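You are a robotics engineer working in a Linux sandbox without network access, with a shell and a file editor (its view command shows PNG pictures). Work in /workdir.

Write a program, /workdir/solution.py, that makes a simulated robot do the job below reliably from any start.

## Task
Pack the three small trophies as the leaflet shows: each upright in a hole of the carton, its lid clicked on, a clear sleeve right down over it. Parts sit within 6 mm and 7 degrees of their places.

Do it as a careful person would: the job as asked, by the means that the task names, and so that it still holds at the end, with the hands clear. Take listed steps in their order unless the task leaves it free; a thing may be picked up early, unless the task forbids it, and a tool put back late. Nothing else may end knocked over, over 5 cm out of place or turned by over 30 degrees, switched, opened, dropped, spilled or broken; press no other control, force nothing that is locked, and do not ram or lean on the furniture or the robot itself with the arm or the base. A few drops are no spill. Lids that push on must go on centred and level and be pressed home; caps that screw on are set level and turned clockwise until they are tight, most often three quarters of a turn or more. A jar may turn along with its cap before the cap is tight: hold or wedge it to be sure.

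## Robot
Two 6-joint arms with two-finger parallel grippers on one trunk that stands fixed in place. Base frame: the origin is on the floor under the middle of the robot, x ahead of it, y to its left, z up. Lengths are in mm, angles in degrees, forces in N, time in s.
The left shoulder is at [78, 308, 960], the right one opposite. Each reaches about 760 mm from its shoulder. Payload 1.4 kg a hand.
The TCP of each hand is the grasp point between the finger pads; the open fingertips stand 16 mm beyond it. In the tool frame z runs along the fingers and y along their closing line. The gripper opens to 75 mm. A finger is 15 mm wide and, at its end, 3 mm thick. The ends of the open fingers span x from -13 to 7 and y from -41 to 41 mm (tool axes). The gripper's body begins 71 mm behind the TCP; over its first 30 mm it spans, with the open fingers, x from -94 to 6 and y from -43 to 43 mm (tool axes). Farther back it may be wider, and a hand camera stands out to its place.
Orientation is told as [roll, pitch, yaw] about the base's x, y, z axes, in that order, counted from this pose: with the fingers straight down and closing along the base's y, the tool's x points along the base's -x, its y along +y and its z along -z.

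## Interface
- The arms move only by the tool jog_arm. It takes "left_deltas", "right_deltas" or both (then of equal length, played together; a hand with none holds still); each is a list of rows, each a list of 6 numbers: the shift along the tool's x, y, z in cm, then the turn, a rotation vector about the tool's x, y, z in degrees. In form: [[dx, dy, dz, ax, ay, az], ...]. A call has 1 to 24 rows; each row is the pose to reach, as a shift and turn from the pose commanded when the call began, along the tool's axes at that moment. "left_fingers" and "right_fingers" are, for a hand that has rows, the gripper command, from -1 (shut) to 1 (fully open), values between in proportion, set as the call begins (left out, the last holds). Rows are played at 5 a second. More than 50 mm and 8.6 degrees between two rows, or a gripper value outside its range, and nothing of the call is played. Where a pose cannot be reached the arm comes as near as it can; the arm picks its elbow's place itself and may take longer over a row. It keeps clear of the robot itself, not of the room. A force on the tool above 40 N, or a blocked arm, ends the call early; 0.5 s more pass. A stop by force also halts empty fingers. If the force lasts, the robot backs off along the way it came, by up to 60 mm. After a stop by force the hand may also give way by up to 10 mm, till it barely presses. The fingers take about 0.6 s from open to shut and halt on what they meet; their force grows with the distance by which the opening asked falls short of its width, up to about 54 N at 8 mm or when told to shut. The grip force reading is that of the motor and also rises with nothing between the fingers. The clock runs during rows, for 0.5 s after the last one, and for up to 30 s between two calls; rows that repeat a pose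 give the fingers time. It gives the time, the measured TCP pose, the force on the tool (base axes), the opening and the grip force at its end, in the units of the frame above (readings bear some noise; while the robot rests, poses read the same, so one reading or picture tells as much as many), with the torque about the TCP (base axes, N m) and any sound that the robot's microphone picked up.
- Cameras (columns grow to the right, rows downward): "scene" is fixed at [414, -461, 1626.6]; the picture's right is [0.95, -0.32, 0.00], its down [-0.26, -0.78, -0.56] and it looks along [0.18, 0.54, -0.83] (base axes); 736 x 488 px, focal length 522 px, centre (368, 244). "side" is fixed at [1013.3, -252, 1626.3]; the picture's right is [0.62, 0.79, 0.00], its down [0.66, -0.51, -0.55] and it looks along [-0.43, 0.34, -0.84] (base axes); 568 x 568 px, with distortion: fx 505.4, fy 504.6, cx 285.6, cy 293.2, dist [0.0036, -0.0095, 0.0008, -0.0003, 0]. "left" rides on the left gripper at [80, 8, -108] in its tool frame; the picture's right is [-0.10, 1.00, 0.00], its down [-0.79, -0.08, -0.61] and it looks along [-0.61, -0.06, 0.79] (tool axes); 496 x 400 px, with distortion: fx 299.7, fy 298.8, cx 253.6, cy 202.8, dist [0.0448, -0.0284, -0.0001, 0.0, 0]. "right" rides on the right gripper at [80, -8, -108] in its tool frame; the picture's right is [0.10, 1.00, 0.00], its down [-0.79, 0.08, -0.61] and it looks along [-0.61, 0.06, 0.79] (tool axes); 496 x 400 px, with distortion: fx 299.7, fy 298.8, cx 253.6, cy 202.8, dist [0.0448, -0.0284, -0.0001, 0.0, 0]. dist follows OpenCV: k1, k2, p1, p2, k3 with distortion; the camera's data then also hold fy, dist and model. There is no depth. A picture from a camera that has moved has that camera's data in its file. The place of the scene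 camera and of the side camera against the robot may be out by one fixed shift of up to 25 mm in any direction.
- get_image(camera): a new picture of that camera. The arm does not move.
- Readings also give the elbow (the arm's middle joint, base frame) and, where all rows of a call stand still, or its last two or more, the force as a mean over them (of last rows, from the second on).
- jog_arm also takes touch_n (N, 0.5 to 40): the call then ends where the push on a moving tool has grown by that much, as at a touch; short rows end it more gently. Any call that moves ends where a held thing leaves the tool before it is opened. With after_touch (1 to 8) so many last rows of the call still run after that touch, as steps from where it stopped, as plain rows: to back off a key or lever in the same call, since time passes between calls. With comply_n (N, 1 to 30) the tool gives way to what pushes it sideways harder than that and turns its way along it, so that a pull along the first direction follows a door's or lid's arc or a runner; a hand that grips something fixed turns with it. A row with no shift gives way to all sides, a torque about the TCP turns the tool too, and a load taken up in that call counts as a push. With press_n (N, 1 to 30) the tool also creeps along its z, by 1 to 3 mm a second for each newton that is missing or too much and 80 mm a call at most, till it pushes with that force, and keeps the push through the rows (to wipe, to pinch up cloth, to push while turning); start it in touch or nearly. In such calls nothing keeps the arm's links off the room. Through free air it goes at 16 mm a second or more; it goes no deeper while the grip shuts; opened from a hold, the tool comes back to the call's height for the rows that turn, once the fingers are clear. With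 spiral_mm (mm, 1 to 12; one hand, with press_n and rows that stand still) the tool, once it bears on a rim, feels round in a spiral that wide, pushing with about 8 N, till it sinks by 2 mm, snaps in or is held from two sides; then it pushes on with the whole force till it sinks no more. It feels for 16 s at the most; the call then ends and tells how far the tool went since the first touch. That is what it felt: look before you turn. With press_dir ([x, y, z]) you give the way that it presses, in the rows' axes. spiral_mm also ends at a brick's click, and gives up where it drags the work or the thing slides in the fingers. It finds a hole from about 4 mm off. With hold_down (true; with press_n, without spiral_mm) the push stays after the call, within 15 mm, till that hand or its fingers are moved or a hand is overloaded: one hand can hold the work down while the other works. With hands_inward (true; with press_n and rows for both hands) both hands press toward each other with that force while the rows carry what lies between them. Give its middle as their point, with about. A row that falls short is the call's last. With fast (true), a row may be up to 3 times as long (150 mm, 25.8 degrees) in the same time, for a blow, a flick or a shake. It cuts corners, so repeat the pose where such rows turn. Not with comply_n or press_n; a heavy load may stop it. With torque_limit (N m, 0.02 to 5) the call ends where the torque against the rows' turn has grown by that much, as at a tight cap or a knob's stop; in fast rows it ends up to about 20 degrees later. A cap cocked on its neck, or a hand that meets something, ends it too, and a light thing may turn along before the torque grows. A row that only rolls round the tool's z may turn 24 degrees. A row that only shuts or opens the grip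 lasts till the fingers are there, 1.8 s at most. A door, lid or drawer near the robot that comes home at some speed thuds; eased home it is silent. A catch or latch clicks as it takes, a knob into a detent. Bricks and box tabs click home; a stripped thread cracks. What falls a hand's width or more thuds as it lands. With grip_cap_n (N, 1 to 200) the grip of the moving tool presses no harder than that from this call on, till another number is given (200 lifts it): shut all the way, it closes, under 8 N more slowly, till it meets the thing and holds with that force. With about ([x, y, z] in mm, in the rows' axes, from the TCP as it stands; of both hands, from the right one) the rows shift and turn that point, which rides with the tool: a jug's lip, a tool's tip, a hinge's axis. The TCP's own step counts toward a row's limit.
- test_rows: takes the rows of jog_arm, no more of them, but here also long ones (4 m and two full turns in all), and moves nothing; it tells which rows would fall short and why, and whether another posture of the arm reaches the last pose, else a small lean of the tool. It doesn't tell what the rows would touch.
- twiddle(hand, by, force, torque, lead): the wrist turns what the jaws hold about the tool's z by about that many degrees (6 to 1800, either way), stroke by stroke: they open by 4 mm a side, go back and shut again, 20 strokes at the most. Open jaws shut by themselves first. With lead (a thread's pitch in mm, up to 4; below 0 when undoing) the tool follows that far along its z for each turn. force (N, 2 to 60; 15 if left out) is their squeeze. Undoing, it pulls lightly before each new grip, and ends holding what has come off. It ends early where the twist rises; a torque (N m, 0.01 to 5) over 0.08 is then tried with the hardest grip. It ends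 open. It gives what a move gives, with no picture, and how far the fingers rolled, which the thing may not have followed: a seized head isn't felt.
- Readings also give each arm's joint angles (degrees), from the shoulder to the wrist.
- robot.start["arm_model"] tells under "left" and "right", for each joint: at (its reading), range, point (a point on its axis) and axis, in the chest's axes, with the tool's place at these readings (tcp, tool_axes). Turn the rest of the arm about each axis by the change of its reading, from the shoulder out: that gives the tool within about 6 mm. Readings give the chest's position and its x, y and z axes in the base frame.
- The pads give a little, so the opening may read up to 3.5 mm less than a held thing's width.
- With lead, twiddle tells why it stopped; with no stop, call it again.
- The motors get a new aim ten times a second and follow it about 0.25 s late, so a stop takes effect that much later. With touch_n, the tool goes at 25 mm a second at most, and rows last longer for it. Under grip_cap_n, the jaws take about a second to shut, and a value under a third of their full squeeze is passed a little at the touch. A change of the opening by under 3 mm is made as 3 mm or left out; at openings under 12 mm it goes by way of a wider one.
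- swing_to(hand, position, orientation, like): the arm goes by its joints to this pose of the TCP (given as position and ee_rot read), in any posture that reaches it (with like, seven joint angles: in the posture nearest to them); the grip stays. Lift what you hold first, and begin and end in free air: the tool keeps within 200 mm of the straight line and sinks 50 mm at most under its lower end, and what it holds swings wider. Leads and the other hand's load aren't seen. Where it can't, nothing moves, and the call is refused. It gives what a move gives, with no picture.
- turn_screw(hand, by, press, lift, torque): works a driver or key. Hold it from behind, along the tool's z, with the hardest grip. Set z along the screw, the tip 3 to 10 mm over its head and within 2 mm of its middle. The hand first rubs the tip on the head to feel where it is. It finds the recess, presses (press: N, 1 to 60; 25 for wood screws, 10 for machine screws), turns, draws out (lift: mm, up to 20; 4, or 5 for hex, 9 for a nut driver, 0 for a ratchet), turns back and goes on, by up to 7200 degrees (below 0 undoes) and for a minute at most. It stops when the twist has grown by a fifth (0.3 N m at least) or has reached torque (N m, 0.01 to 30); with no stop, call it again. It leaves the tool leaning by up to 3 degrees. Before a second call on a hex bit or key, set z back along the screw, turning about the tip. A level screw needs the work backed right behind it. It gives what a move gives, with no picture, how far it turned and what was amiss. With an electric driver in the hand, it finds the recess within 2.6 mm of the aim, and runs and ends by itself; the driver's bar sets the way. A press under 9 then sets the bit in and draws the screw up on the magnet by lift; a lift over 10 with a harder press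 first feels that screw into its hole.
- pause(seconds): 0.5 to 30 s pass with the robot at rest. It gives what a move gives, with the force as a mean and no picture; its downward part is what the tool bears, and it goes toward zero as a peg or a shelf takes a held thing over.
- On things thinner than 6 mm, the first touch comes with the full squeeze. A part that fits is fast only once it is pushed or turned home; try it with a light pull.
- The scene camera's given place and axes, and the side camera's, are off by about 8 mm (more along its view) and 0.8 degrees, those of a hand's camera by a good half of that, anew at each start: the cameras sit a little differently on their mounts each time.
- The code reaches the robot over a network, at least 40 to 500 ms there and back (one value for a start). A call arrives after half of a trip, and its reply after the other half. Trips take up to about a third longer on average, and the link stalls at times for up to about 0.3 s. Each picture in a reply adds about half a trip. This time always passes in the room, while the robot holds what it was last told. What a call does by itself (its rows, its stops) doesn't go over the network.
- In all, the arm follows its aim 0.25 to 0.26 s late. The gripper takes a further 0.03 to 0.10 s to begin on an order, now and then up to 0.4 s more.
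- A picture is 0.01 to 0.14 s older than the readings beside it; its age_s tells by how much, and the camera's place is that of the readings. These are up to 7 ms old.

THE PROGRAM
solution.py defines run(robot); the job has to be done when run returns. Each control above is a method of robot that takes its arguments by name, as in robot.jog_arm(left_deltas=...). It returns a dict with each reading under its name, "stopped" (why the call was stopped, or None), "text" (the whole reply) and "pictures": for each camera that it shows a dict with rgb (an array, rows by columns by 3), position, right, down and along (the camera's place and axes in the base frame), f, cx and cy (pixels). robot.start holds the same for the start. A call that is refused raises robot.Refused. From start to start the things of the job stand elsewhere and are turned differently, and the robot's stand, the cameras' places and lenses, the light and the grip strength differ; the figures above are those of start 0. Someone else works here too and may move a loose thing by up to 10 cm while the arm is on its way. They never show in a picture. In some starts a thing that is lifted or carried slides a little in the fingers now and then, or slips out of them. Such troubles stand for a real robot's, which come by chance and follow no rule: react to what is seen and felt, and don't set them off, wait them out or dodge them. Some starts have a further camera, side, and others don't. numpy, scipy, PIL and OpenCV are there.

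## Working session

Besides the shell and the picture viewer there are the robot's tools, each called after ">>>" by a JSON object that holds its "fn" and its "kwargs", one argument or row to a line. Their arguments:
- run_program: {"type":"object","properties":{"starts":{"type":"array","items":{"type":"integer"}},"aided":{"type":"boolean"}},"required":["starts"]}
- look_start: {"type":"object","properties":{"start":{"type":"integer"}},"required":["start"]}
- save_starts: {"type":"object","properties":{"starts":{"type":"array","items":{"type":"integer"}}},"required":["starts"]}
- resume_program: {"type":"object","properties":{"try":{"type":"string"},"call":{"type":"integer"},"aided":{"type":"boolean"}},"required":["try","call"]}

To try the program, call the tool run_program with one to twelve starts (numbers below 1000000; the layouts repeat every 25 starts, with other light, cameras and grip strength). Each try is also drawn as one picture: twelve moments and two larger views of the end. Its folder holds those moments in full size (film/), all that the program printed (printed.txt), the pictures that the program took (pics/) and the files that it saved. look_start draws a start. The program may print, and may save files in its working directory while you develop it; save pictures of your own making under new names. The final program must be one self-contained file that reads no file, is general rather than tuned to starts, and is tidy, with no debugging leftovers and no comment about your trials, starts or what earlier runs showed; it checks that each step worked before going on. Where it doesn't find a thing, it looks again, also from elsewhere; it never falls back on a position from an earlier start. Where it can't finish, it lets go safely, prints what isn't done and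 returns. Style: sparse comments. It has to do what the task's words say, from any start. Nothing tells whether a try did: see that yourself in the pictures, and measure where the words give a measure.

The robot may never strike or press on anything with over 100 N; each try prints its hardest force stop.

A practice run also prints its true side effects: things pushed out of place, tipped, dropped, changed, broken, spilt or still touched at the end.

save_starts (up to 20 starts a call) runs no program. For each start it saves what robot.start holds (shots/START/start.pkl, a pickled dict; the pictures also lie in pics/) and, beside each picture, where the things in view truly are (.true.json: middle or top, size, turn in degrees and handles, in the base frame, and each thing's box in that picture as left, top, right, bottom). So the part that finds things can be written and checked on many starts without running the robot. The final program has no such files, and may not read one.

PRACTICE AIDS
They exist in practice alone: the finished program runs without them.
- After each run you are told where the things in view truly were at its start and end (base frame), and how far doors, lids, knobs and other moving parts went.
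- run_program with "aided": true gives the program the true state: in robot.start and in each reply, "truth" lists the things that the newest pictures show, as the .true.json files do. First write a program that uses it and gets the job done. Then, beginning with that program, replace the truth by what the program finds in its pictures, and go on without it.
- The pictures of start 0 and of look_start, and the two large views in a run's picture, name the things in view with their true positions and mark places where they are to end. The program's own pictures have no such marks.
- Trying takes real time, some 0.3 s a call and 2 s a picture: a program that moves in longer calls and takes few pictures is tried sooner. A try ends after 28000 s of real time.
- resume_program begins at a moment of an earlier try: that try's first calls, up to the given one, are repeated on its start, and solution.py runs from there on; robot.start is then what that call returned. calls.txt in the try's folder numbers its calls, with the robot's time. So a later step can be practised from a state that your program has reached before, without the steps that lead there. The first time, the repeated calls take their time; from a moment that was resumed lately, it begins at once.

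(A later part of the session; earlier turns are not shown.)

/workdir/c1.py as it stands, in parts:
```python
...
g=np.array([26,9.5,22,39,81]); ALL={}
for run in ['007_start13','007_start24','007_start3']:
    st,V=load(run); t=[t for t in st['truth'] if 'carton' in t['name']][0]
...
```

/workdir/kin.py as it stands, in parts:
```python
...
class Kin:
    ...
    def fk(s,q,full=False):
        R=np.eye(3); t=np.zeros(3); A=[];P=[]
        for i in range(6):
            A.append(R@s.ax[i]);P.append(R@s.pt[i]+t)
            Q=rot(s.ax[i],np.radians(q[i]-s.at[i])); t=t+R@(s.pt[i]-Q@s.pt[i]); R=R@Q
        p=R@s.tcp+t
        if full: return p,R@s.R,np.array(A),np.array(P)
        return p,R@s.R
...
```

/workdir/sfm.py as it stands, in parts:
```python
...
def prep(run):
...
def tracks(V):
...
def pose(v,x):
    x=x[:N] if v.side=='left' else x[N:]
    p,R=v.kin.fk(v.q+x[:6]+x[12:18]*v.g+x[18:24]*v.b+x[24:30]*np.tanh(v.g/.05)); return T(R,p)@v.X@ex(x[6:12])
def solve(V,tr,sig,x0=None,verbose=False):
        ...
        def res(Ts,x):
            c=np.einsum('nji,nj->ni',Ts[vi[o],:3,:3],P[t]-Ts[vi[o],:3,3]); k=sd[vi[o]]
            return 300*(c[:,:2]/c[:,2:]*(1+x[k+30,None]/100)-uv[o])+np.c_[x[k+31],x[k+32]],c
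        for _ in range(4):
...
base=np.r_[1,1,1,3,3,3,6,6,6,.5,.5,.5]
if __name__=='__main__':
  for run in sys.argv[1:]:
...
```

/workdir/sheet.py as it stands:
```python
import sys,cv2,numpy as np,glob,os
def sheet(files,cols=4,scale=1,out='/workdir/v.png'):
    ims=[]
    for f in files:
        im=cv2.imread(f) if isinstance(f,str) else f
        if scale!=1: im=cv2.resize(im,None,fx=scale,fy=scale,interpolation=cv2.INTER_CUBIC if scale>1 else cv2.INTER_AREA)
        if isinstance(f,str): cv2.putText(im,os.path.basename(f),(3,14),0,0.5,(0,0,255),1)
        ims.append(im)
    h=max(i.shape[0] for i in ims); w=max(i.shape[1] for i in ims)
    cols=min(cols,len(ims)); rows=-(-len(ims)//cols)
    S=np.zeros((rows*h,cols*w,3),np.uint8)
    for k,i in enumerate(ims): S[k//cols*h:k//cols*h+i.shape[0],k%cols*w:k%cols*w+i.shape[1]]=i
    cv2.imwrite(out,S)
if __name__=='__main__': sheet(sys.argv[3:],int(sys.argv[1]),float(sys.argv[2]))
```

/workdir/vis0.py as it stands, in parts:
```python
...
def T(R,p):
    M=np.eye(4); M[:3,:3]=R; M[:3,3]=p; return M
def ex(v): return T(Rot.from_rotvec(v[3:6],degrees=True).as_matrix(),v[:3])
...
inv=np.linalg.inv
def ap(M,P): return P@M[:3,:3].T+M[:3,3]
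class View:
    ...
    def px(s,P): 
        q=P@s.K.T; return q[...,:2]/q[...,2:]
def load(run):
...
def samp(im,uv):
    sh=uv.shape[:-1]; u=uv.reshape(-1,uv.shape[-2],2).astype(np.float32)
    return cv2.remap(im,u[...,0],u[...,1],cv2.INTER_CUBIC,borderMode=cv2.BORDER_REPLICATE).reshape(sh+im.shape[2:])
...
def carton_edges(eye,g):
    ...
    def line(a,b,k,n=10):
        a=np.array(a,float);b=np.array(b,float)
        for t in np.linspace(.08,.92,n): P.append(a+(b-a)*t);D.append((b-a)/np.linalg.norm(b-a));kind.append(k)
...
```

>>> {"fn": "run_program", "kwargs": {
  "starts": [24],
  "aided": true
}}

```text
start 24: the program ran to its end; ended at 144 s after 109 calls; force stops 0; side effects: none; picture: runs/008_start24/film.png
truly, at the start (base frame, mm): three-cell carton middle [367.0, 54.0, 754.0], turned -90.0 degrees; small trophy middle [405.0, 439.0, 764.0], turned 171.0 degrees; clear sleeve middle [358.0, -242.0, 819.0], turned -84.0 degrees; small trophy middle [407.0, 358.0, 764.0], turned 8.0 degrees; clear sleeve middle [447.0, -225.0, 819.0], turned -88.0 degrees; small trophy middle [404.0, 276.0, 764.0], turned -172.0 degrees; clear sleeve middle [561.0, -220.0, 819.0], turned -84.0 degrees; small lid middle [360.0, -150.0, 758.0], turned -84.0 degrees; small lid middle [450.0, -140.0, 758.0], turned -84.0 degrees; small lid middle [539.0, -130.0, 758.0], turned -84.0 degrees; small crate middle [406.0, 357.0, 765.0], turned -90.0 degrees; champion plate middle [311.0, 581.0, 770.0], turned -86.0 degrees; slotted block middle [311.0, 581.0, 749.0], turned -86.0 degrees; two-handled cup middle [412.0, 578.0, 771.0], turned -86.0 degrees; sleeve tray middle [455.0, -192.0, 741.0], turned -84.0 degrees; folded yellow t-shirt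 middle [496.0, -439.0, 787.0], turned -86.0 degrees
truly, at the end (base frame, mm): three-cell carton middle [428.0, 70.0, 754.0], turned -91.0 degrees; small trophy middle [405.0, 439.0, 764.0], turned 171.0 degrees; clear sleeve middle [358.0, -242.0, 819.0], turned -84.0 degrees; small trophy middle [407.0, 358.0, 764.0], turned 8.0 degrees; clear sleeve middle [447.0, -225.0, 819.0], turned -88.0 degrees; small trophy middle [404.0, 276.0, 764.0], turned -172.0 degrees; clear sleeve middle [561.0, -220.0, 819.0], turned -84.0 degrees; small lid middle [360.0, -150.0, 758.0], turned -84.0 degrees; small lid middle [450.0, -140.0, 758.0], turned -84.0 degrees; small lid middle [539.0, -130.0, 758.0], turned -84.0 degrees; small crate middle [406.0, 357.0, 765.0], turned -90.0 degrees; folded yellow t-shirt middle [496.0, -439.0, 787.0], turned -86.0 degrees; folded yellow t-shirt middle [503.0, -433.0, 766.0], turned -85.0 degrees; folded yellow t-shirt middle [496.0, -442.0, 745.0], turned -88.0 degrees; two-handled cup middle [412.0, 578.0, 771.0], turned -86.0 degrees; champion plate middle [311.0, 581.0, 770.0], turned -86.0 degrees
```

```bash
cd /workdir; r=$(ls -td runs/*|head -1); grep -B1 TRACK $r/log.txt | cut -c1-130 | grep -v '^--' | paste - - | awk '{print}' | sed 's/left t.*err/err/; s/gap.*TRACK/ /'; python3 sheet.py 4 1 $(ls $r/pics/*right.png | tail -12)
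```

```text
err [ 0.6  0.1 -5.5] [-0.1  0.5 -0.1] F [6.6, -2.5, 0.1]   3 [-0.14  0.68 -0.17 -0.05 -0.36  0.06]
err [ 0.6 -0.8 -3.5] [ 0.1  0.2 -0.2] F [11.5, -5.6, 1.4]   3 [ 0.01  0.5  -0.15 -0.14 -0.17 -0.16]
err [ 0.8  0.6 -4. ] [ 0.1  0.2 -0.2] F [3.4, -2.1, 0.1]   0.2 [-0.16  0.43  0.08 -0.29 -0.3  -0.25]
err [ 0.3  1.  -4.2] [0.1 0.6 0.1] F [0.8, 0.2, -1.3]   0.2 [-0.15  0.55 -0.26  0.28 -0.13  0.06]
err [ 1.2  1.2 -4.4] [ 0.1  0.5 -0. ] F [1.8, -1.7, -0.1]   0.1 [-0.24  0.67 -0.35  0.14 -0.3  -0.11]
err [ 0.3  0.7 -4.9] [ 0.1  0.5 -0.1] F [5.4, -2.0, 1.3]   0.1 [-0.15  0.54 -0.03 -0.03 -0.28 -0.07]
err [ 0.3  0.8 -5.2] [ 0.1  0.5 -0.1] F [2.8, -1.7, 0.5]   0 [-0.16  0.53  0.05 -0.1  -0.29 -0.07]
err [ 0.3  0.8 -5.2] [ 0.1  0.5 -0.1] F [4.0, -1.1, 0.4]   0 [-0.16  0.53  0.05 -0.1  -0.29 -0.07]
err [-1.1  0.7 -5.1] [0.2 0.7 0.1] F [0.3, 0.8, 0.0]   -0.2 [-0.05  0.37  0.18  0.12 -0.08  0.14]
err [-1.2  0.3 -2.3] [0.  0.4 0.2] F [-2.7, 1.5, -0.6]   -0.2 [0.02 0.06 0.24 0.06 0.06 0.26]
err [-1.3 -0.6  0.7] [-0.   0.1  0.4] F [-2.6, 1.3, -0.8]   -0.2 [ 0.17 -0.12 -0.03  0.32  0.34  0.46]
err [-1.4 -0.2  1.3] [0.  0.2 0.1] F [-5.2, 1.9, -0.5]   -0.2 [ 0.09 -0.17 -0.11  0.5   0.08  0.15]
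err [-1.5 -0.3  1.1] [0.1 0.3 0.3] F [-3.0, 0.7, -0.6]   -0.2 [ 0.14 -0.08 -0.27  0.66  0.25  0.3 ]
err [-2.6  0.1 -0.5] [ 0.1  0.3 -0. ] F [-1.0, -0.8, 1.5]   -3 [ 0.09 -0.33  0.47  0.23  0.05  0.05]
err [-1.9  0.5  0.4] [0.1 0.2 0.1] F [-3.8, 0.5, -0.2]   0 [ 0.04 -0.31  0.28  0.29  0.09  0.08]
err [-1.9  0.5  0.4] [0.1 0.2 0.1] F [-3.2, 1.1, -0.8]   0 [ 0.04 -0.31  0.28  0.29  0.09  0.08]
err [ 0.6  0.4 -2.8] [ 0.  -0.  -0.1] F [-6.2, 4.4, -1.0]   0.5 [-0.09  0.18  0.35 -0.55 -0.15 -0.16]
err [ 0.1  0.6 -4.2] [ 0.1  0.5 -0.1] F [4.2, -2.1, -0.9]   0.5 [-0.12  0.49 -0.17  0.17 -0.25 -0.07]
err [ 0.6  1.  -4.6] [ 0.1  0.3 -0.2] F [4.8, -1.9, 0.7]   0.5 [-0.2   0.46  0.09 -0.23 -0.37 -0.25]
```

View /workdir/v.png

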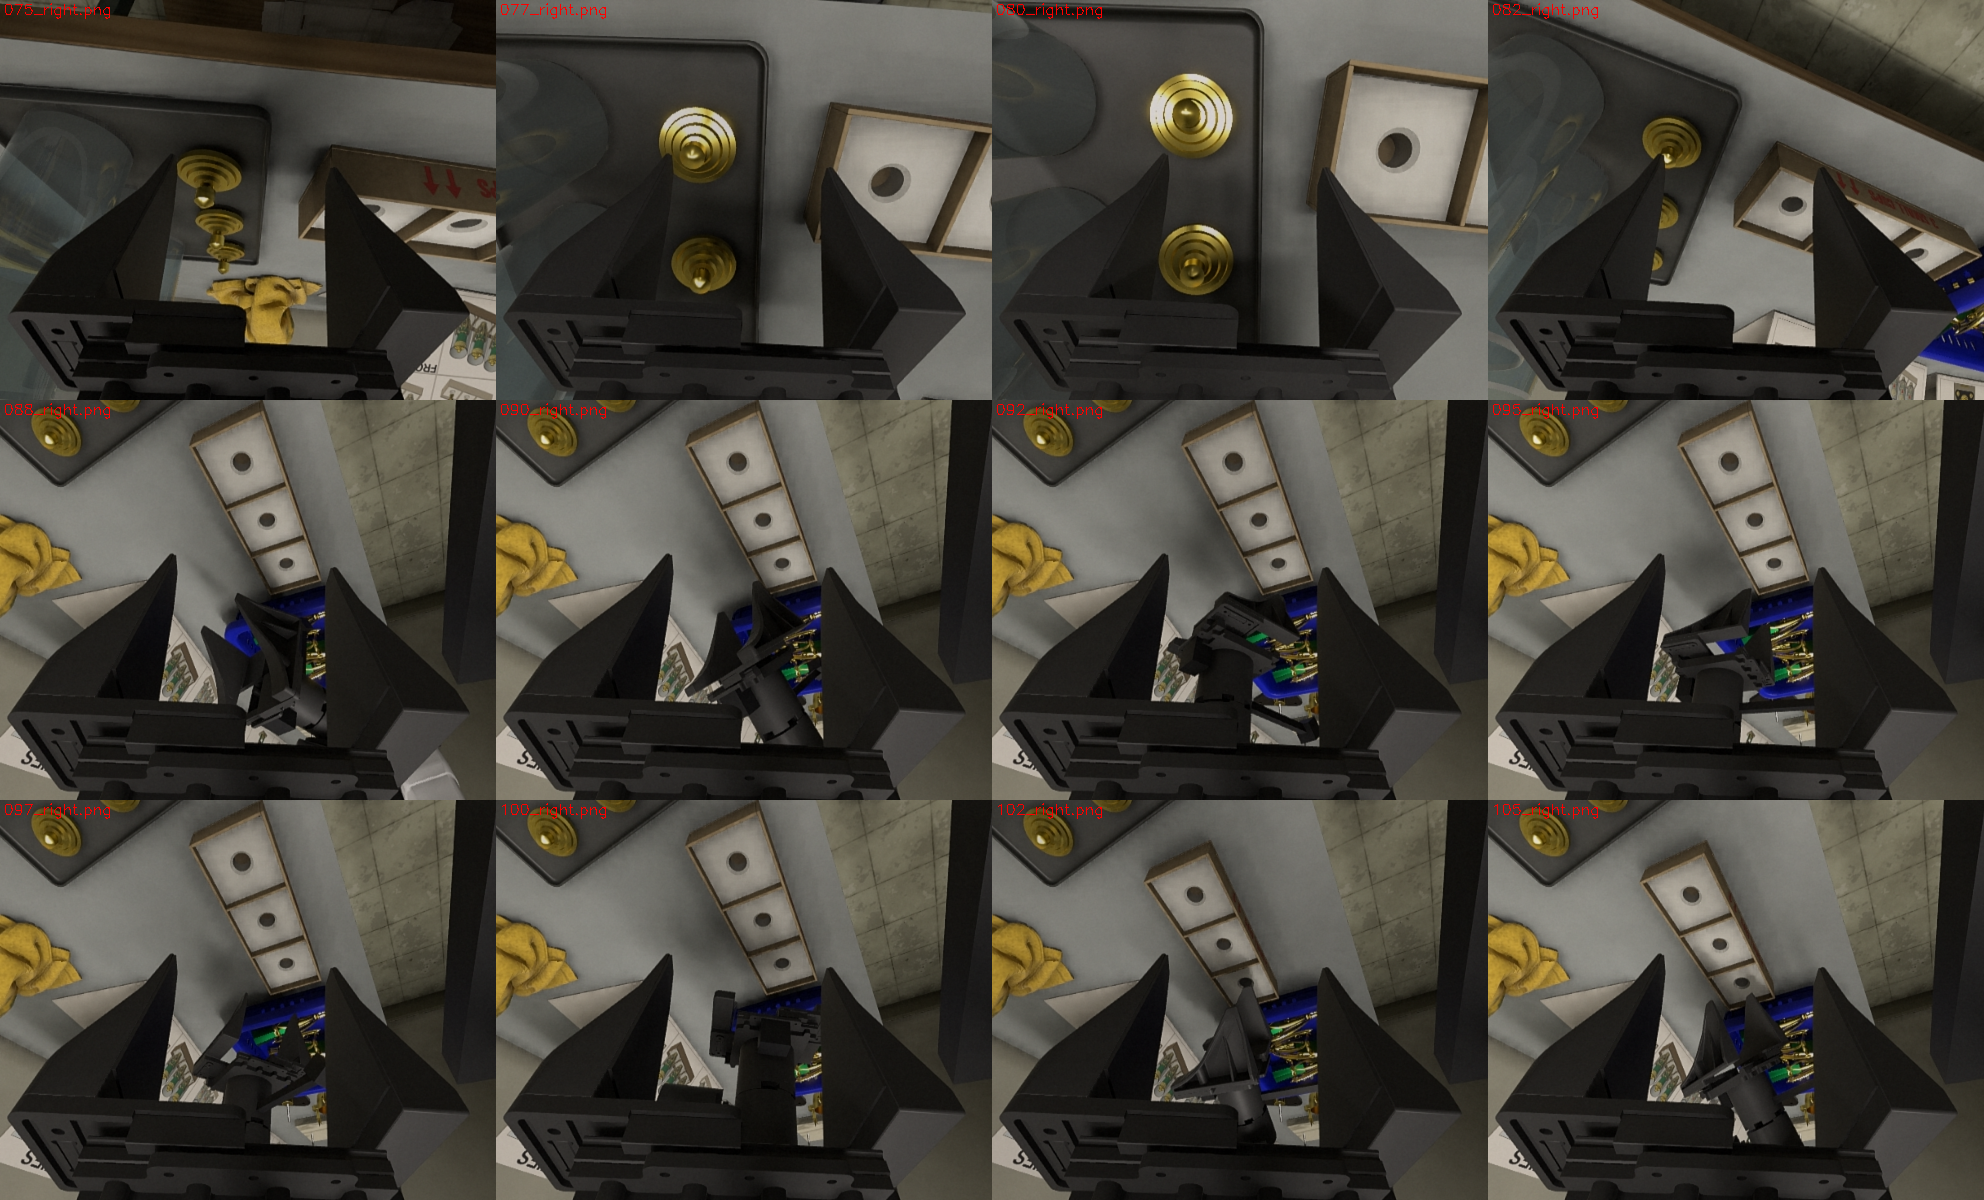

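```bash
cd /workdir; cat > geo.py <<'E'
from sfm import *
from sheet import sheet
import os
Z=np.zeros(6);O=np.ones(6)
x0=np.r_[Z,Z,0,.03,.04,.3,.3,0,-.12,0,0,0,-.02,-.04,0,.12,.12,.12,.08,.03,0,0,0]
st,V=prep('008_start24')
if not os.path.exists('x24.npy'):
    _,V0=prep('007_start24'); A=V0+[v for v in V if v.tag not in('hand','fingers')]
    x,e,n,P=solve(A,tracks(A),np.r_[base,.03*O,Z,Z,0,0,0],x0); print(x,e); np.save('x24.npy',x)
x=np.load('x24.npy')
for v in V: v.C=pose(v,x)
def ortho(v,o,a,b,ra,rb,s=6,grid=10,gain=1.4):
    A,B=np.meshgrid(np.arange(ra[0],ra[1],1/s),np.arange(rb[0],rb[1],1/s))
    im=np.clip(samp(v.f,v.px(ap(inv(v.C),o+A[...,None]*a+B[...,None]*b)))*gain,0,255).astype(np.uint8)[...,::-1].copy(); g=im.copy()
    for k in range(-300,300,grid):
        cv2.line(g,(int((k-ra[0])*s),0),(int((k-ra[0])*s),9999),(0,0,255) if k==0 else (255,255,255)); cv2.line(g,(0,int((k-rb[0])*s)),(9999,int((k-rb[0])*s)),(0,0,255) if k==0 else (255,255,255))
    im=cv2.addWeighted(im,.7,g,.3,0)
    for k in range(-300,300,grid*2):
        cv2.putText(im,str(k),(int((k-ra[0])*s),12),0,.4,(0,255,255)); cv2.putText(im,str(k),(0,int((k-rb[0])*s)),0,.4,(0,255,255))
    return im
if __name__=='__main__':
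    ims=[]
    tt=[t for t in st['truth'] if t['name']=='small trophy'][1:]
    W=[v for v in V if v.tag=='trophy']
    for i,v in enumerate(W):
        t=tt[i//7]; c=np.array(t['centre']); y=np.radians(t['yaw']); a=-np.array([np.cos(y),np.sin(y),np.tan(np.radians(5))]); a/=np.linalg.norm(a)
        d=c-v.C[:3,3]; b=np.cross(a,d); print(i,np.linalg.norm(b)/np.linalg.norm(d)); b/=np.linalg.norm(b)
        ims.append(ortho(v,c,a,b,(-85,80),(-40,40),4))
    sheet(ims,3)
E
python3 geo.py
```

```text
[-0.78  0.76  0.05  3.37 -0.53 -1.63 -1.6  -1.08 -1.9  -0.31  0.22  0.25  0.    0.01  0.01  0.28  0.35  0.   -0.12  0.    0.    0.   -0.02 -0.04  0.    0.12  0.12  0.12  0.08  0.03  0.    0.    0.
  0.43  0.24  0.54  1.14 -0.82 -1.99  0.55  1.84 -3.86 -0.63 -0.07 -0.13  0.    0.02  0.02  0.3   0.25 -0.   -0.12  0.    0.    0.   -0.02 -0.04  0.    0.12  0.12  0.12  0.08  0.03  0.    0.    0.  ] 0.33526305573842674
0 0.9475953119839575
1 0.7421711885310476
2 0.9830429496973935
3 0.9981705611203197
4 0.9997974999928905
5 0.9964062200090407
6 0.9990069066242313
7 0.9771431803671448
8 0.7313223832270108
9 0.5088461681070706
10 0.9130367147054482
11 0.9550601281851271
12 0.9993873914663547
13 0.9850869388621275
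```

View /workdir/v.png

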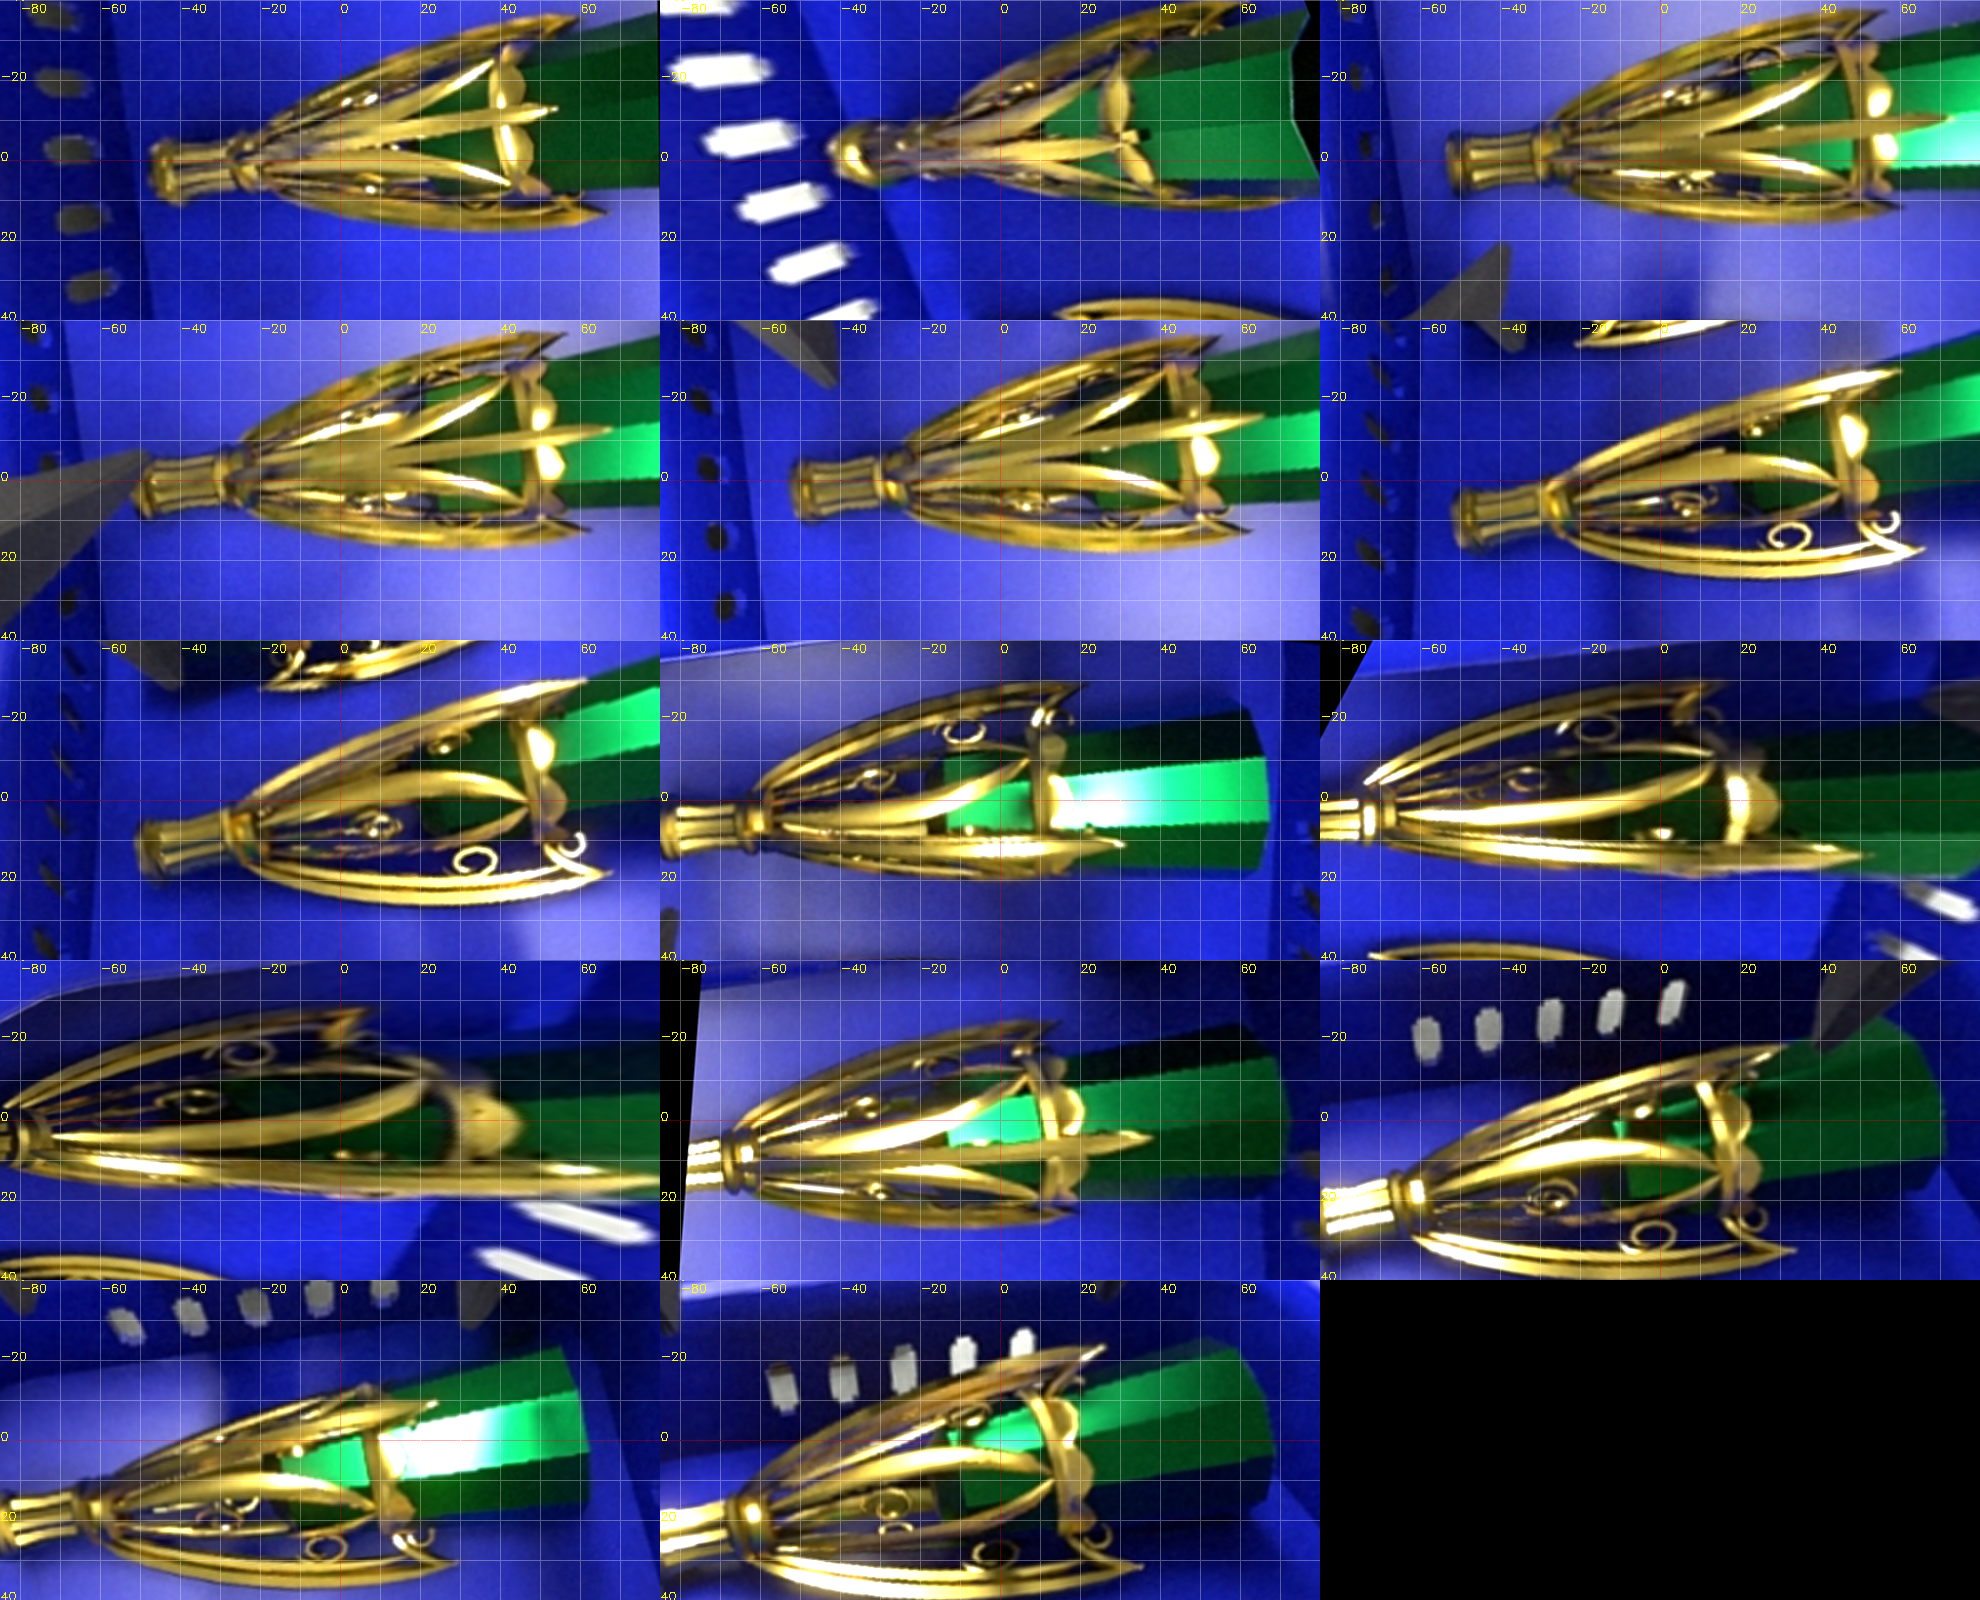

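```bash
cd /workdir; cat > geo2.py <<'E'
from geo import *
ims=[]
l=np.array([t for t in st['truth'] if t['name']=='small lid'][0]['centre'])-[0,0,19]
for v in [v for v in V if v.tag=='lid'][:5]:
    d=l-v.C[:3,3]; b=np.cross([0,0,1],d); b/=np.linalg.norm(b); print(np.degrees(np.arcsin(d[2]/np.linalg.norm(d))))
    ims.append(ortho(v,l,b,np.array([0,0,-1.]),(-32,32),(-50,14),6) if len(ims)<3 else ortho(v,l+[0,0,8],np.array([1,0,0.]),np.array([0,-1,0.]),(-32,32),(-32,32),6))
s=np.array([t for t in st['truth'] if t['name']=='clear sleeve'][1]['centre'])+[0,0,80]
for v in [v for v in V if v.tag=='sleeve'][:5]:
    ims.append(ortho(v,s,np.array([1,0,0.]),np.array([0,-1,0.]),(-48,48),(-48,48),4))
for v in [v for v in V if v.tag=='trophy'][2:14:3]:
    ims.append(ortho(v,np.array([407,358,764.]),np.array([1,0,0.]),np.array([0,-1,0.]),(-128,128),(-128,128),1.5,20))
sheet(ims,5)
E
python3 geo2.py
```

```text
-52.9129375441255
-37.4213127458192
-32.58516975402884
-72.06198749866128
-82.33623445638628
```

View /workdir/v.png

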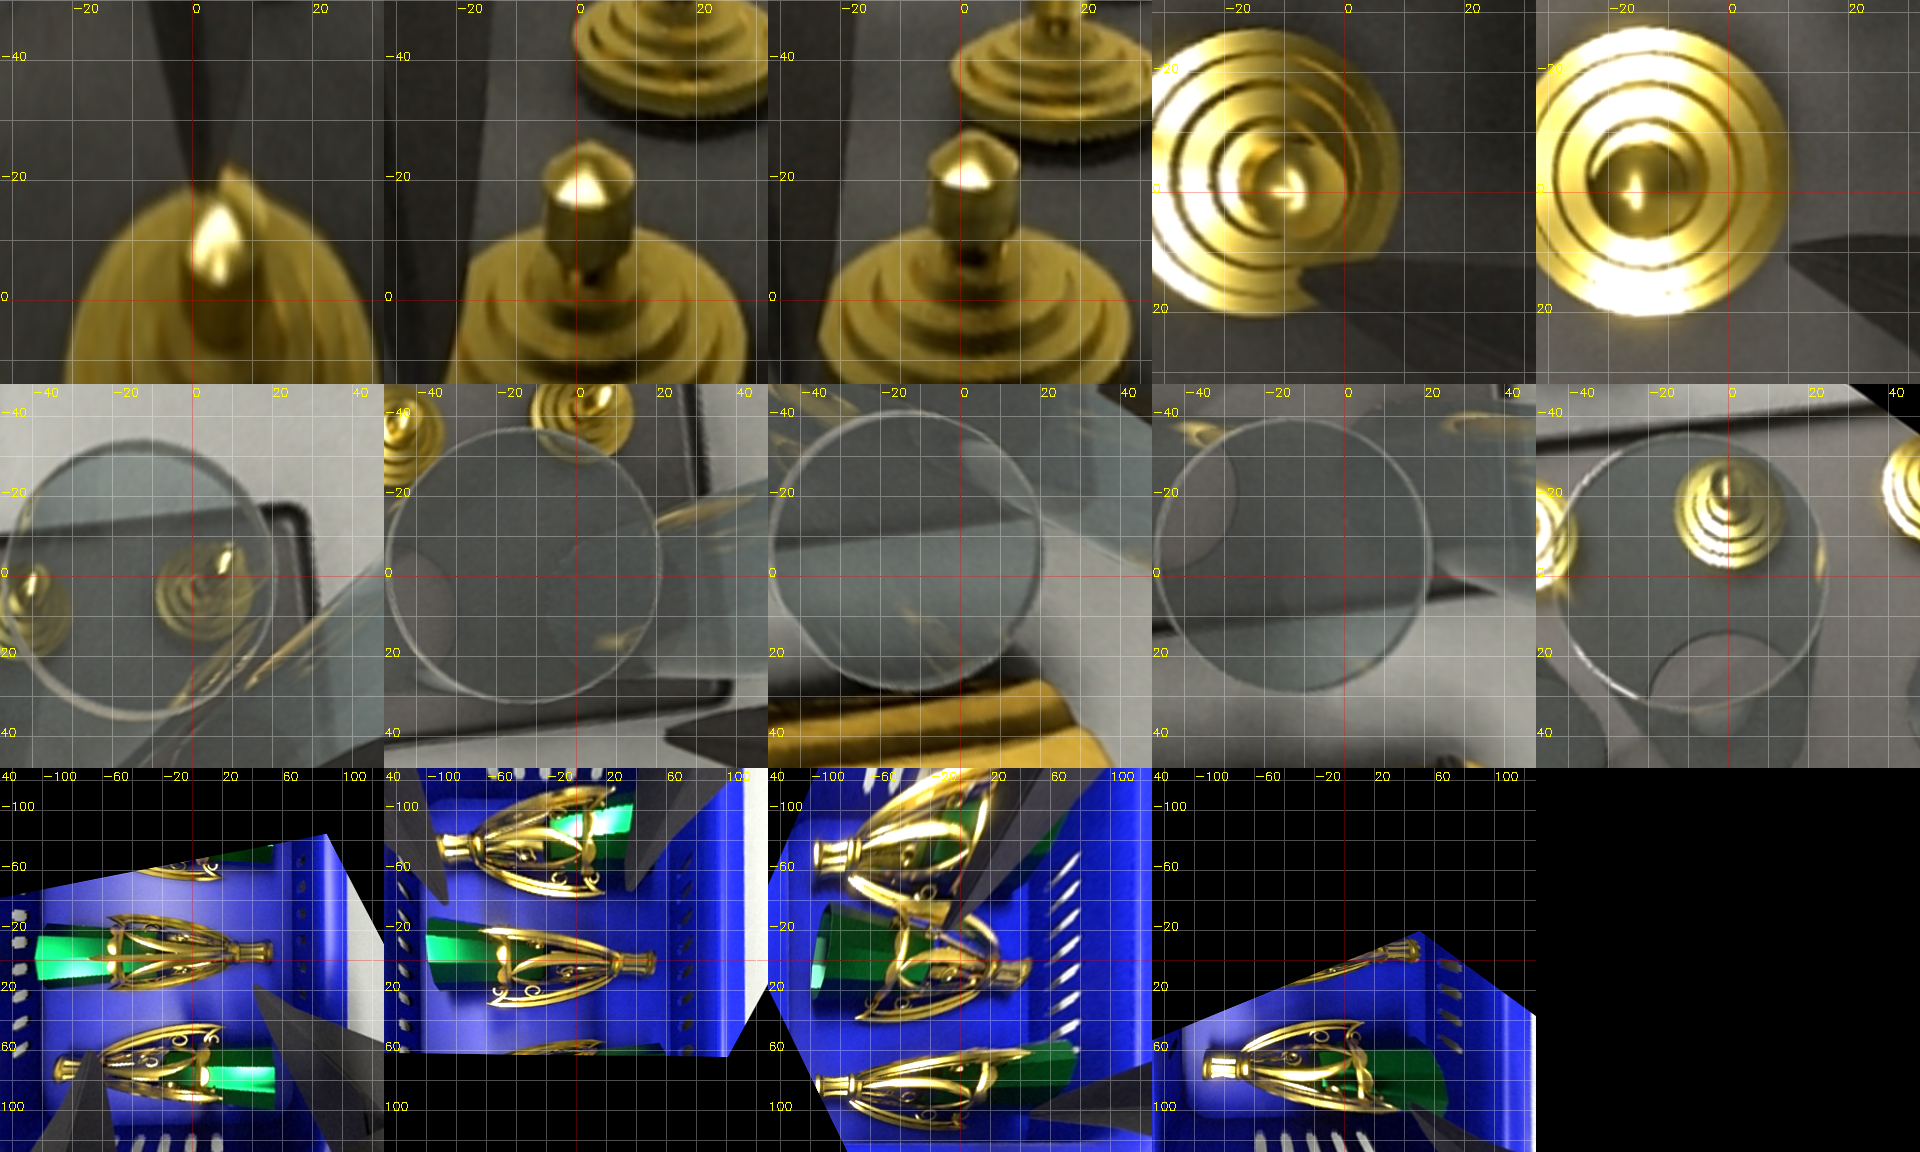

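```bash
cd /workdir; cat > geo3.py <<'E'
from geo import *
ALL=pickle.load(open('ba.pkl','rb')); g=np.array([28,10,25,38.8,81])
for run in ['007_start13','007_start3','007_start24']:
    s0,V0=prep(run); xx=solve(V0,tracks(V0),np.r_[base,.03*O,Z,Z,0,0,0],x0)[0]
    for v in V0: v.C=pose(v,xx)
    for side in('left','right'):
        _,C,W=ALL[run,side]; W=[v for v in W if v.e<.4]
        for v in W: v.C=[u for u in V0 if u.r['clock']==v.r['clock']][0].C
        Ps=[carton_edges(v.meas[3],g)[0] for v in W]; dP=[np.stack([carton_edges(v.meas[3],g+e)[0]-P for e in np.eye(5)],-1) for v,P in zip(W,Ps)]
        def M(x): M=C@ex(np.r_[0,0,0,x[3:6]]); M[:3,3]+=x[:3]; return M
        r=least_squares(lambda x:np.concatenate([((v.px(ap(inv(v.C)@M(x),Ps[i]+dP[i]@x[6:]))-v.meas[1])*v.meas[2]).sum(1)[v.meas[0]] for i,v in enumerate(W)]),np.zeros(11),loss='soft_l1',f_scale=.3)
        print(run,side,r.x[:6],g+r.x[6:],np.median(abs(r.fun)))
Cc=M(r.x)
ims=[]
l=np.array([t for t in st['truth'] if t['name']=='small lid'][0]['centre'])-[14,-3.2,19]
for v in [v for v in V if v.tag=='lid'][1:3]:
    d=l-v.C[:3,3]; b=np.cross([0,0,1],d); b/=np.linalg.norm(b)
    ims.append(ortho(v,l,b,np.array([0,0,-1.]),(-32,32),(-50,14),7.5))
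for v in V0[3:40:18][:2]: ims.append(ortho(v,ap(Cc,np.array([0,0,28.])),Cc[:3,0],Cc[:3,1],(-48,48),(-48,48),5,gain=1))
K=[v for v in V if v.side=='left'][0].kin
for v in [v for v in V if v.tag=='hand']:
    p,R=K.fk(np.array(v.r['left_joint angles'])[J]+x[:6]); d=R.T@(p-v.C[:3,3]); d/=np.linalg.norm(d); print(d)
    ims.append(ortho(v,p+R@([0,0,0] if abs(d[1])>abs(d[0]) else [-44,0,0]),R[:,0] if abs(d[1])>abs(d[0]) else R[:,1],R[:,2],(-120,120),(-190,50),2,20,2.5))
sheet(ims,4)
E
python3 geo3.py
```

```text
007_start13 left [-7.13  2.57 -8.83  0.8  -0.36 -0.06] [29.   10.1  25.88 38.85 81.25] 0.38290263999536855
007_start13 right [-7.3   1.8  -8.85  0.2  -0.37 -0.02] [28.72 10.18 25.85 39.03 81.13] 0.4651125819180859
007_start3 left [-6.62  0.4  -9.97  0.16 -0.44 -0.45] [26.47 10.19 24.57 39.7  81.58] 0.47971047886332363
007_start3 right [ -6.34   0.26 -12.74  -0.84  -0.3   -0.42] [29.99 10.22 26.3  38.9  81.73] 0.44774230195419984
007_start24 left [-17.19   3.44  -6.8   -0.13   0.12   0.16] [29.4  10.16 25.98 38.92 81.47] 0.41686697097177716
007_start24 right [-16.66   3.57  -7.4    1.13   0.14   0.19] [29.94 10.17 26.93 38.95 81.3 ] 0.3889313367949317
[ 0.68  0.68 -0.26]
[0.76 0.63 0.17]
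[0.49 0.6  0.63]
[-0.27  0.73  0.63]
[-0.67  0.38  0.63]
[ 0.76 -0.11  0.64]
[-0.31  0.91 -0.27]
[-0.63  0.75  0.22]
```

View /workdir/v.png

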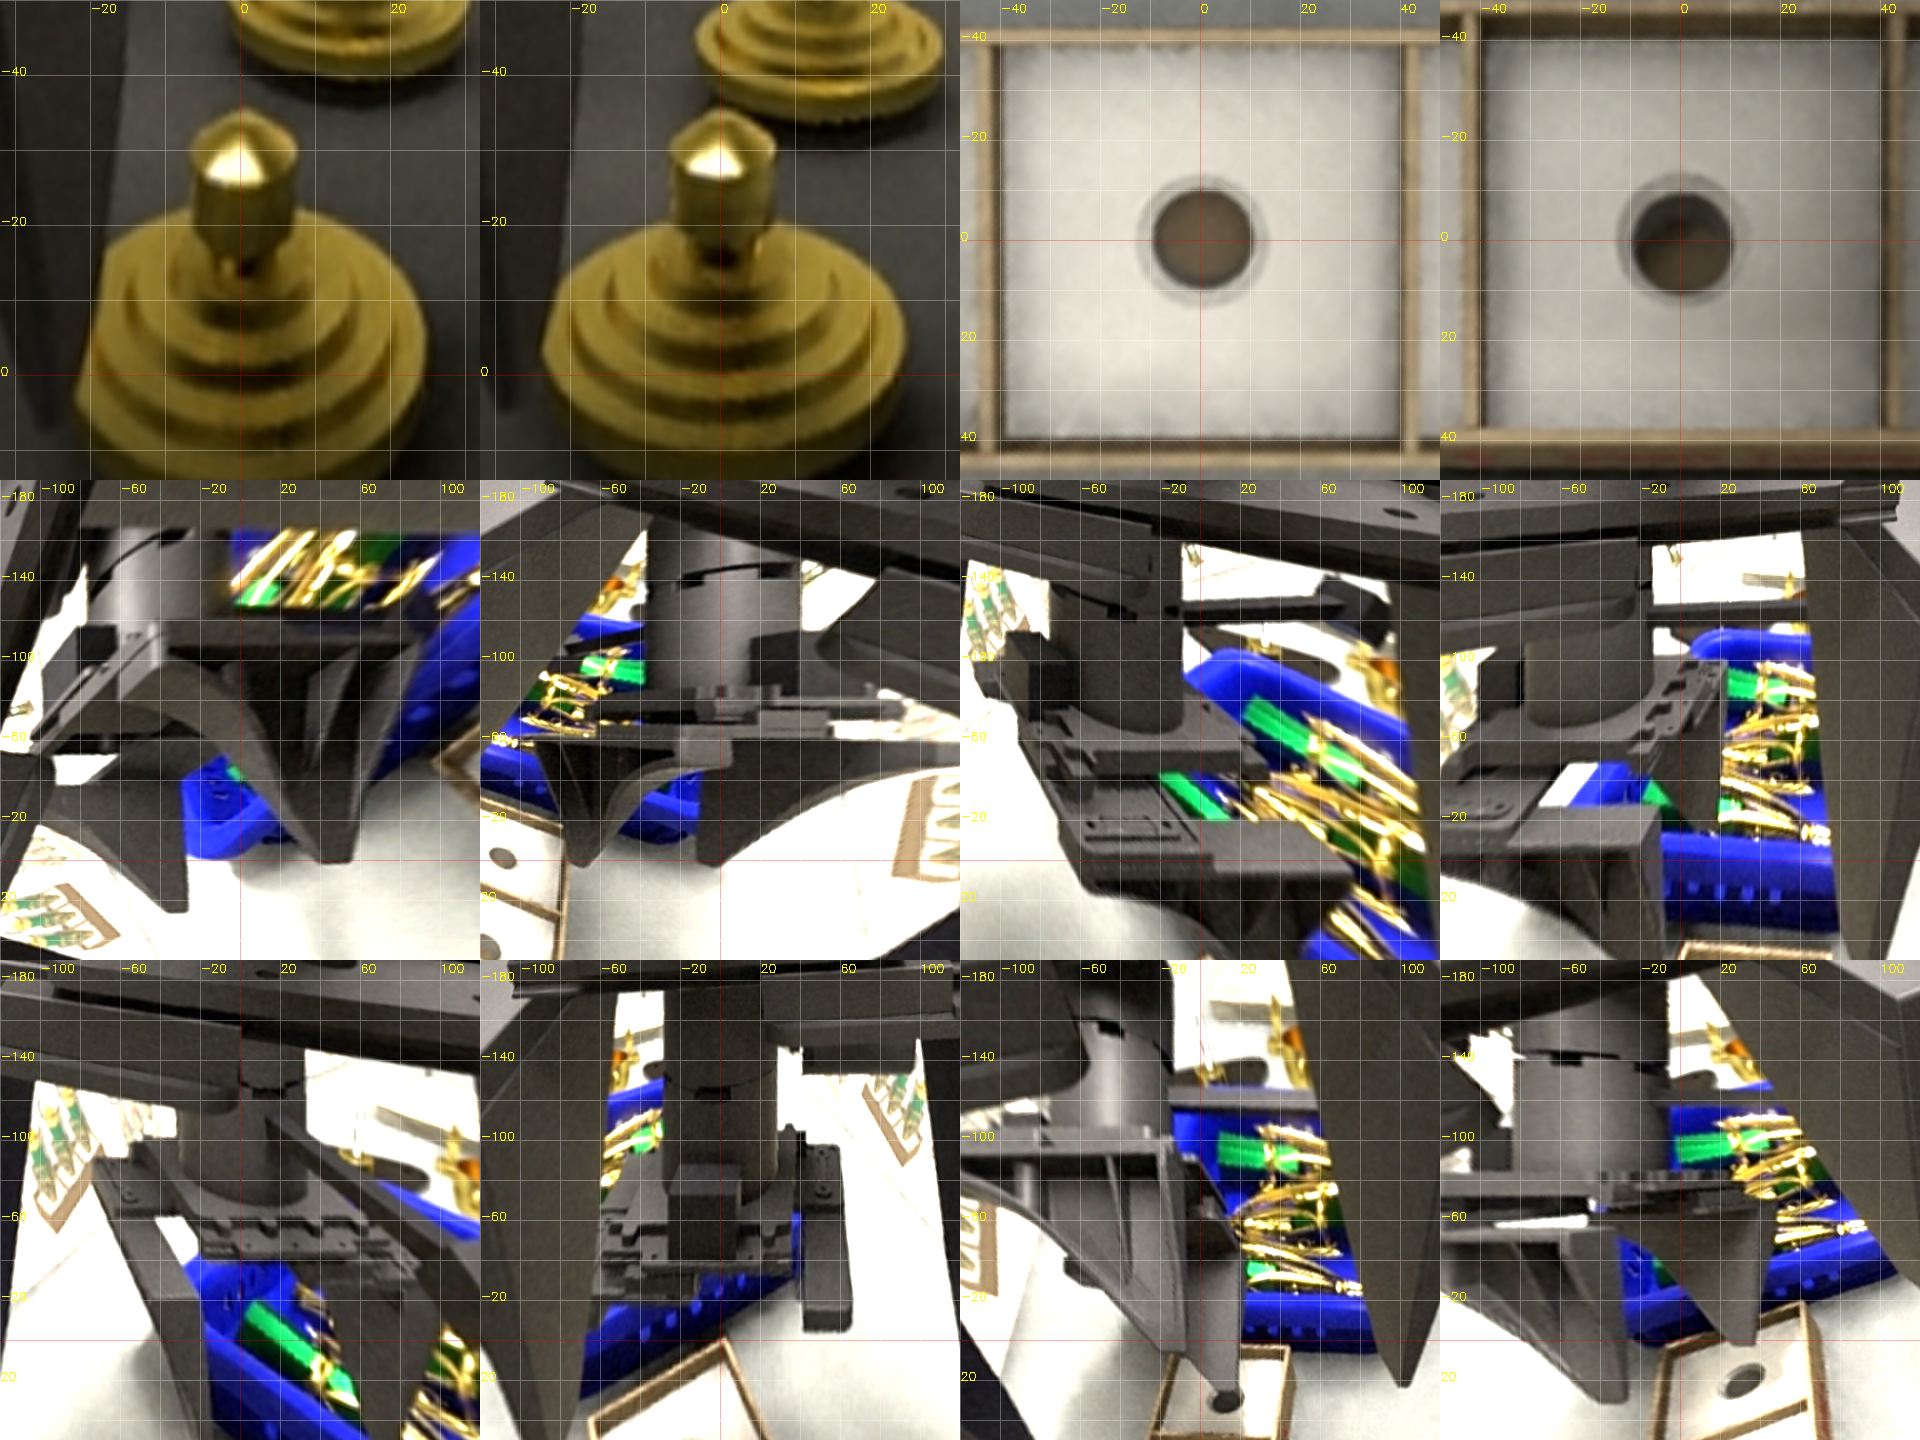

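```bash
cd /workdir; cat > geo4.py <<'E'
from geo import *
import sfm
ims=[]
for v in [v for v in V if v.tag=='fingers'][:3]+[v for v in V if v.tag=='hand'][:1]:
    xx=x[:N] if v.side=='left' else x[N:]
    v.C=v.X@ex(xx[6:12]); print(v.X)
    ims.append(ortho(v,np.array([7,0,0.]),np.array([0,1,0.]),np.array([0,0,-1.]),(-90,90),(-30,90),5,10,2))
sheet(ims,2)
src=open('sfm.py').read().replace("return T(R,p)@v.X","return T(R,p+x[30:33])@v.X").replace("*(1+x[k+30,None]/100)","").replace("+np.c_[x[k+31],x[k+32]]","").split("if __name__")[0]
exec(src)
for run in ['007_start13','007_start3','007_start24']:
    s0,V0=prep(run); tr=tracks(V0)
    for s in (0,10):
        xx,e,n,P=solve(V0,tr,np.r_[base,.03*O,Z,Z,s,s,s],x0); print(run,e,n,np.median(P[abs(P[:,2])<60,2]))
        for y in xx.reshape(2,-1): print('   ',y[:12],y[30:])
E
python3 geo4.py
```

```text
[[  -0.1    -0.79   -0.61   78.51]
 [   1.     -0.08   -0.06    7.97]
 [  -0.     -0.61    0.79 -106.61]
 [   0.      0.      0.      1.  ]]
[[  -0.1    -0.79   -0.61   78.51]
 [   1.     -0.08   -0.06    7.97]
 [  -0.     -0.61    0.79 -106.61]
 [   0.      0.      0.      1.  ]]
[[  -0.1    -0.79   -0.61   78.51]
 [   1.     -0.08   -0.06    7.97]
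 [  -0.     -0.61    0.79 -106.61]
 [   0.      0.      0.      1.  ]]
[[   0.1    -0.79   -0.61   78.66]
 [   1.      0.08    0.06   -8.28]
 [  -0.     -0.61    0.79 -107.03]
 [   0.      0.      0.      1.  ]]
007_start13 0.35314081332929087 6048.797769556194 -7.457287731468952
    [ 0.37  0.89 -0.32  1.04  1.98 -2.07 -0.53 -8.1   4.84  0.04  0.01  0.09] [0. 0. 0.]
    [  1.29   0.7   -0.48   0.98   3.12   3.15  -2.21   4.46 -13.25   0.16  -0.34  -0.11] [0. 0. 0.]
007_start13 0.34061342753221024 6136.444103787275 1.7246577205670857
    [ 0.67  0.33  0.19  0.9   2.   -2.08 -0.4  -7.88  5.49  0.02  0.01  0.08] [ 1.9  -2.07  0.88]
    [  0.87  -0.01  -0.25   1.22   3.12   3.09  -2.09   4.42 -12.67   0.12  -0.34  -0.11] [-1.9   2.07 -0.88]
007_start3 0.4369968503072226 4171.406904572286 -4.461398173324685
    [ 0.26  0.99 -0.08  0.06  0.94 -1.2   7.69 -1.33 -3.61  0.05  0.01 -0.09] [0. 0. 0.]
    [ -0.5    0.81  -0.13   0.21  -0.87   1.65   4.58   2.85 -10.9    0.01  -0.44  -0.37] [0. 0. 0.]
007_start3 0.4358274088795433 4172.063871926177 -3.9489627657658413
    [-0.04  1.02 -0.08  0.04  0.94 -1.21  7.68 -1.36 -3.6   0.05  0.01 -0.09] [-1.64 -0.05  0.25]
    [ -0.21   0.76  -0.13   0.25  -0.87   1.65   4.57   2.91 -10.98   0.01  -0.44  -0.37] [ 1.64  0.05 -0.25]
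007_start24 0.3145061303514477 5430.409241291242 1.9016305763079338
    [-0.77  0.5   0.12  3.3  -0.62 -1.54 -1.32 -0.71 -2.87 -0.34  0.21  0.24] [0. 0. 0.]
    [ 0.53  0.08  0.57  1.19 -0.86 -1.95  0.5   1.86 -4.36 -0.68 -0.07 -0.13] [0. 0. 0.]
007_start24 0.3094610076210441 5475.046469933304 3.1930401243524065
    [-0.3   0.22  0.25  3.45 -0.6  -1.54 -1.28 -0.42 -3.05 -0.35  0.2   0.23] [ 3.   -0.53 -2.41]
    [ 0.02  0.1   0.86  0.78 -0.81 -1.98  0.49  1.05 -2.84 -0.69 -0.06 -0.12] [-3.    0.53  2.41]
```

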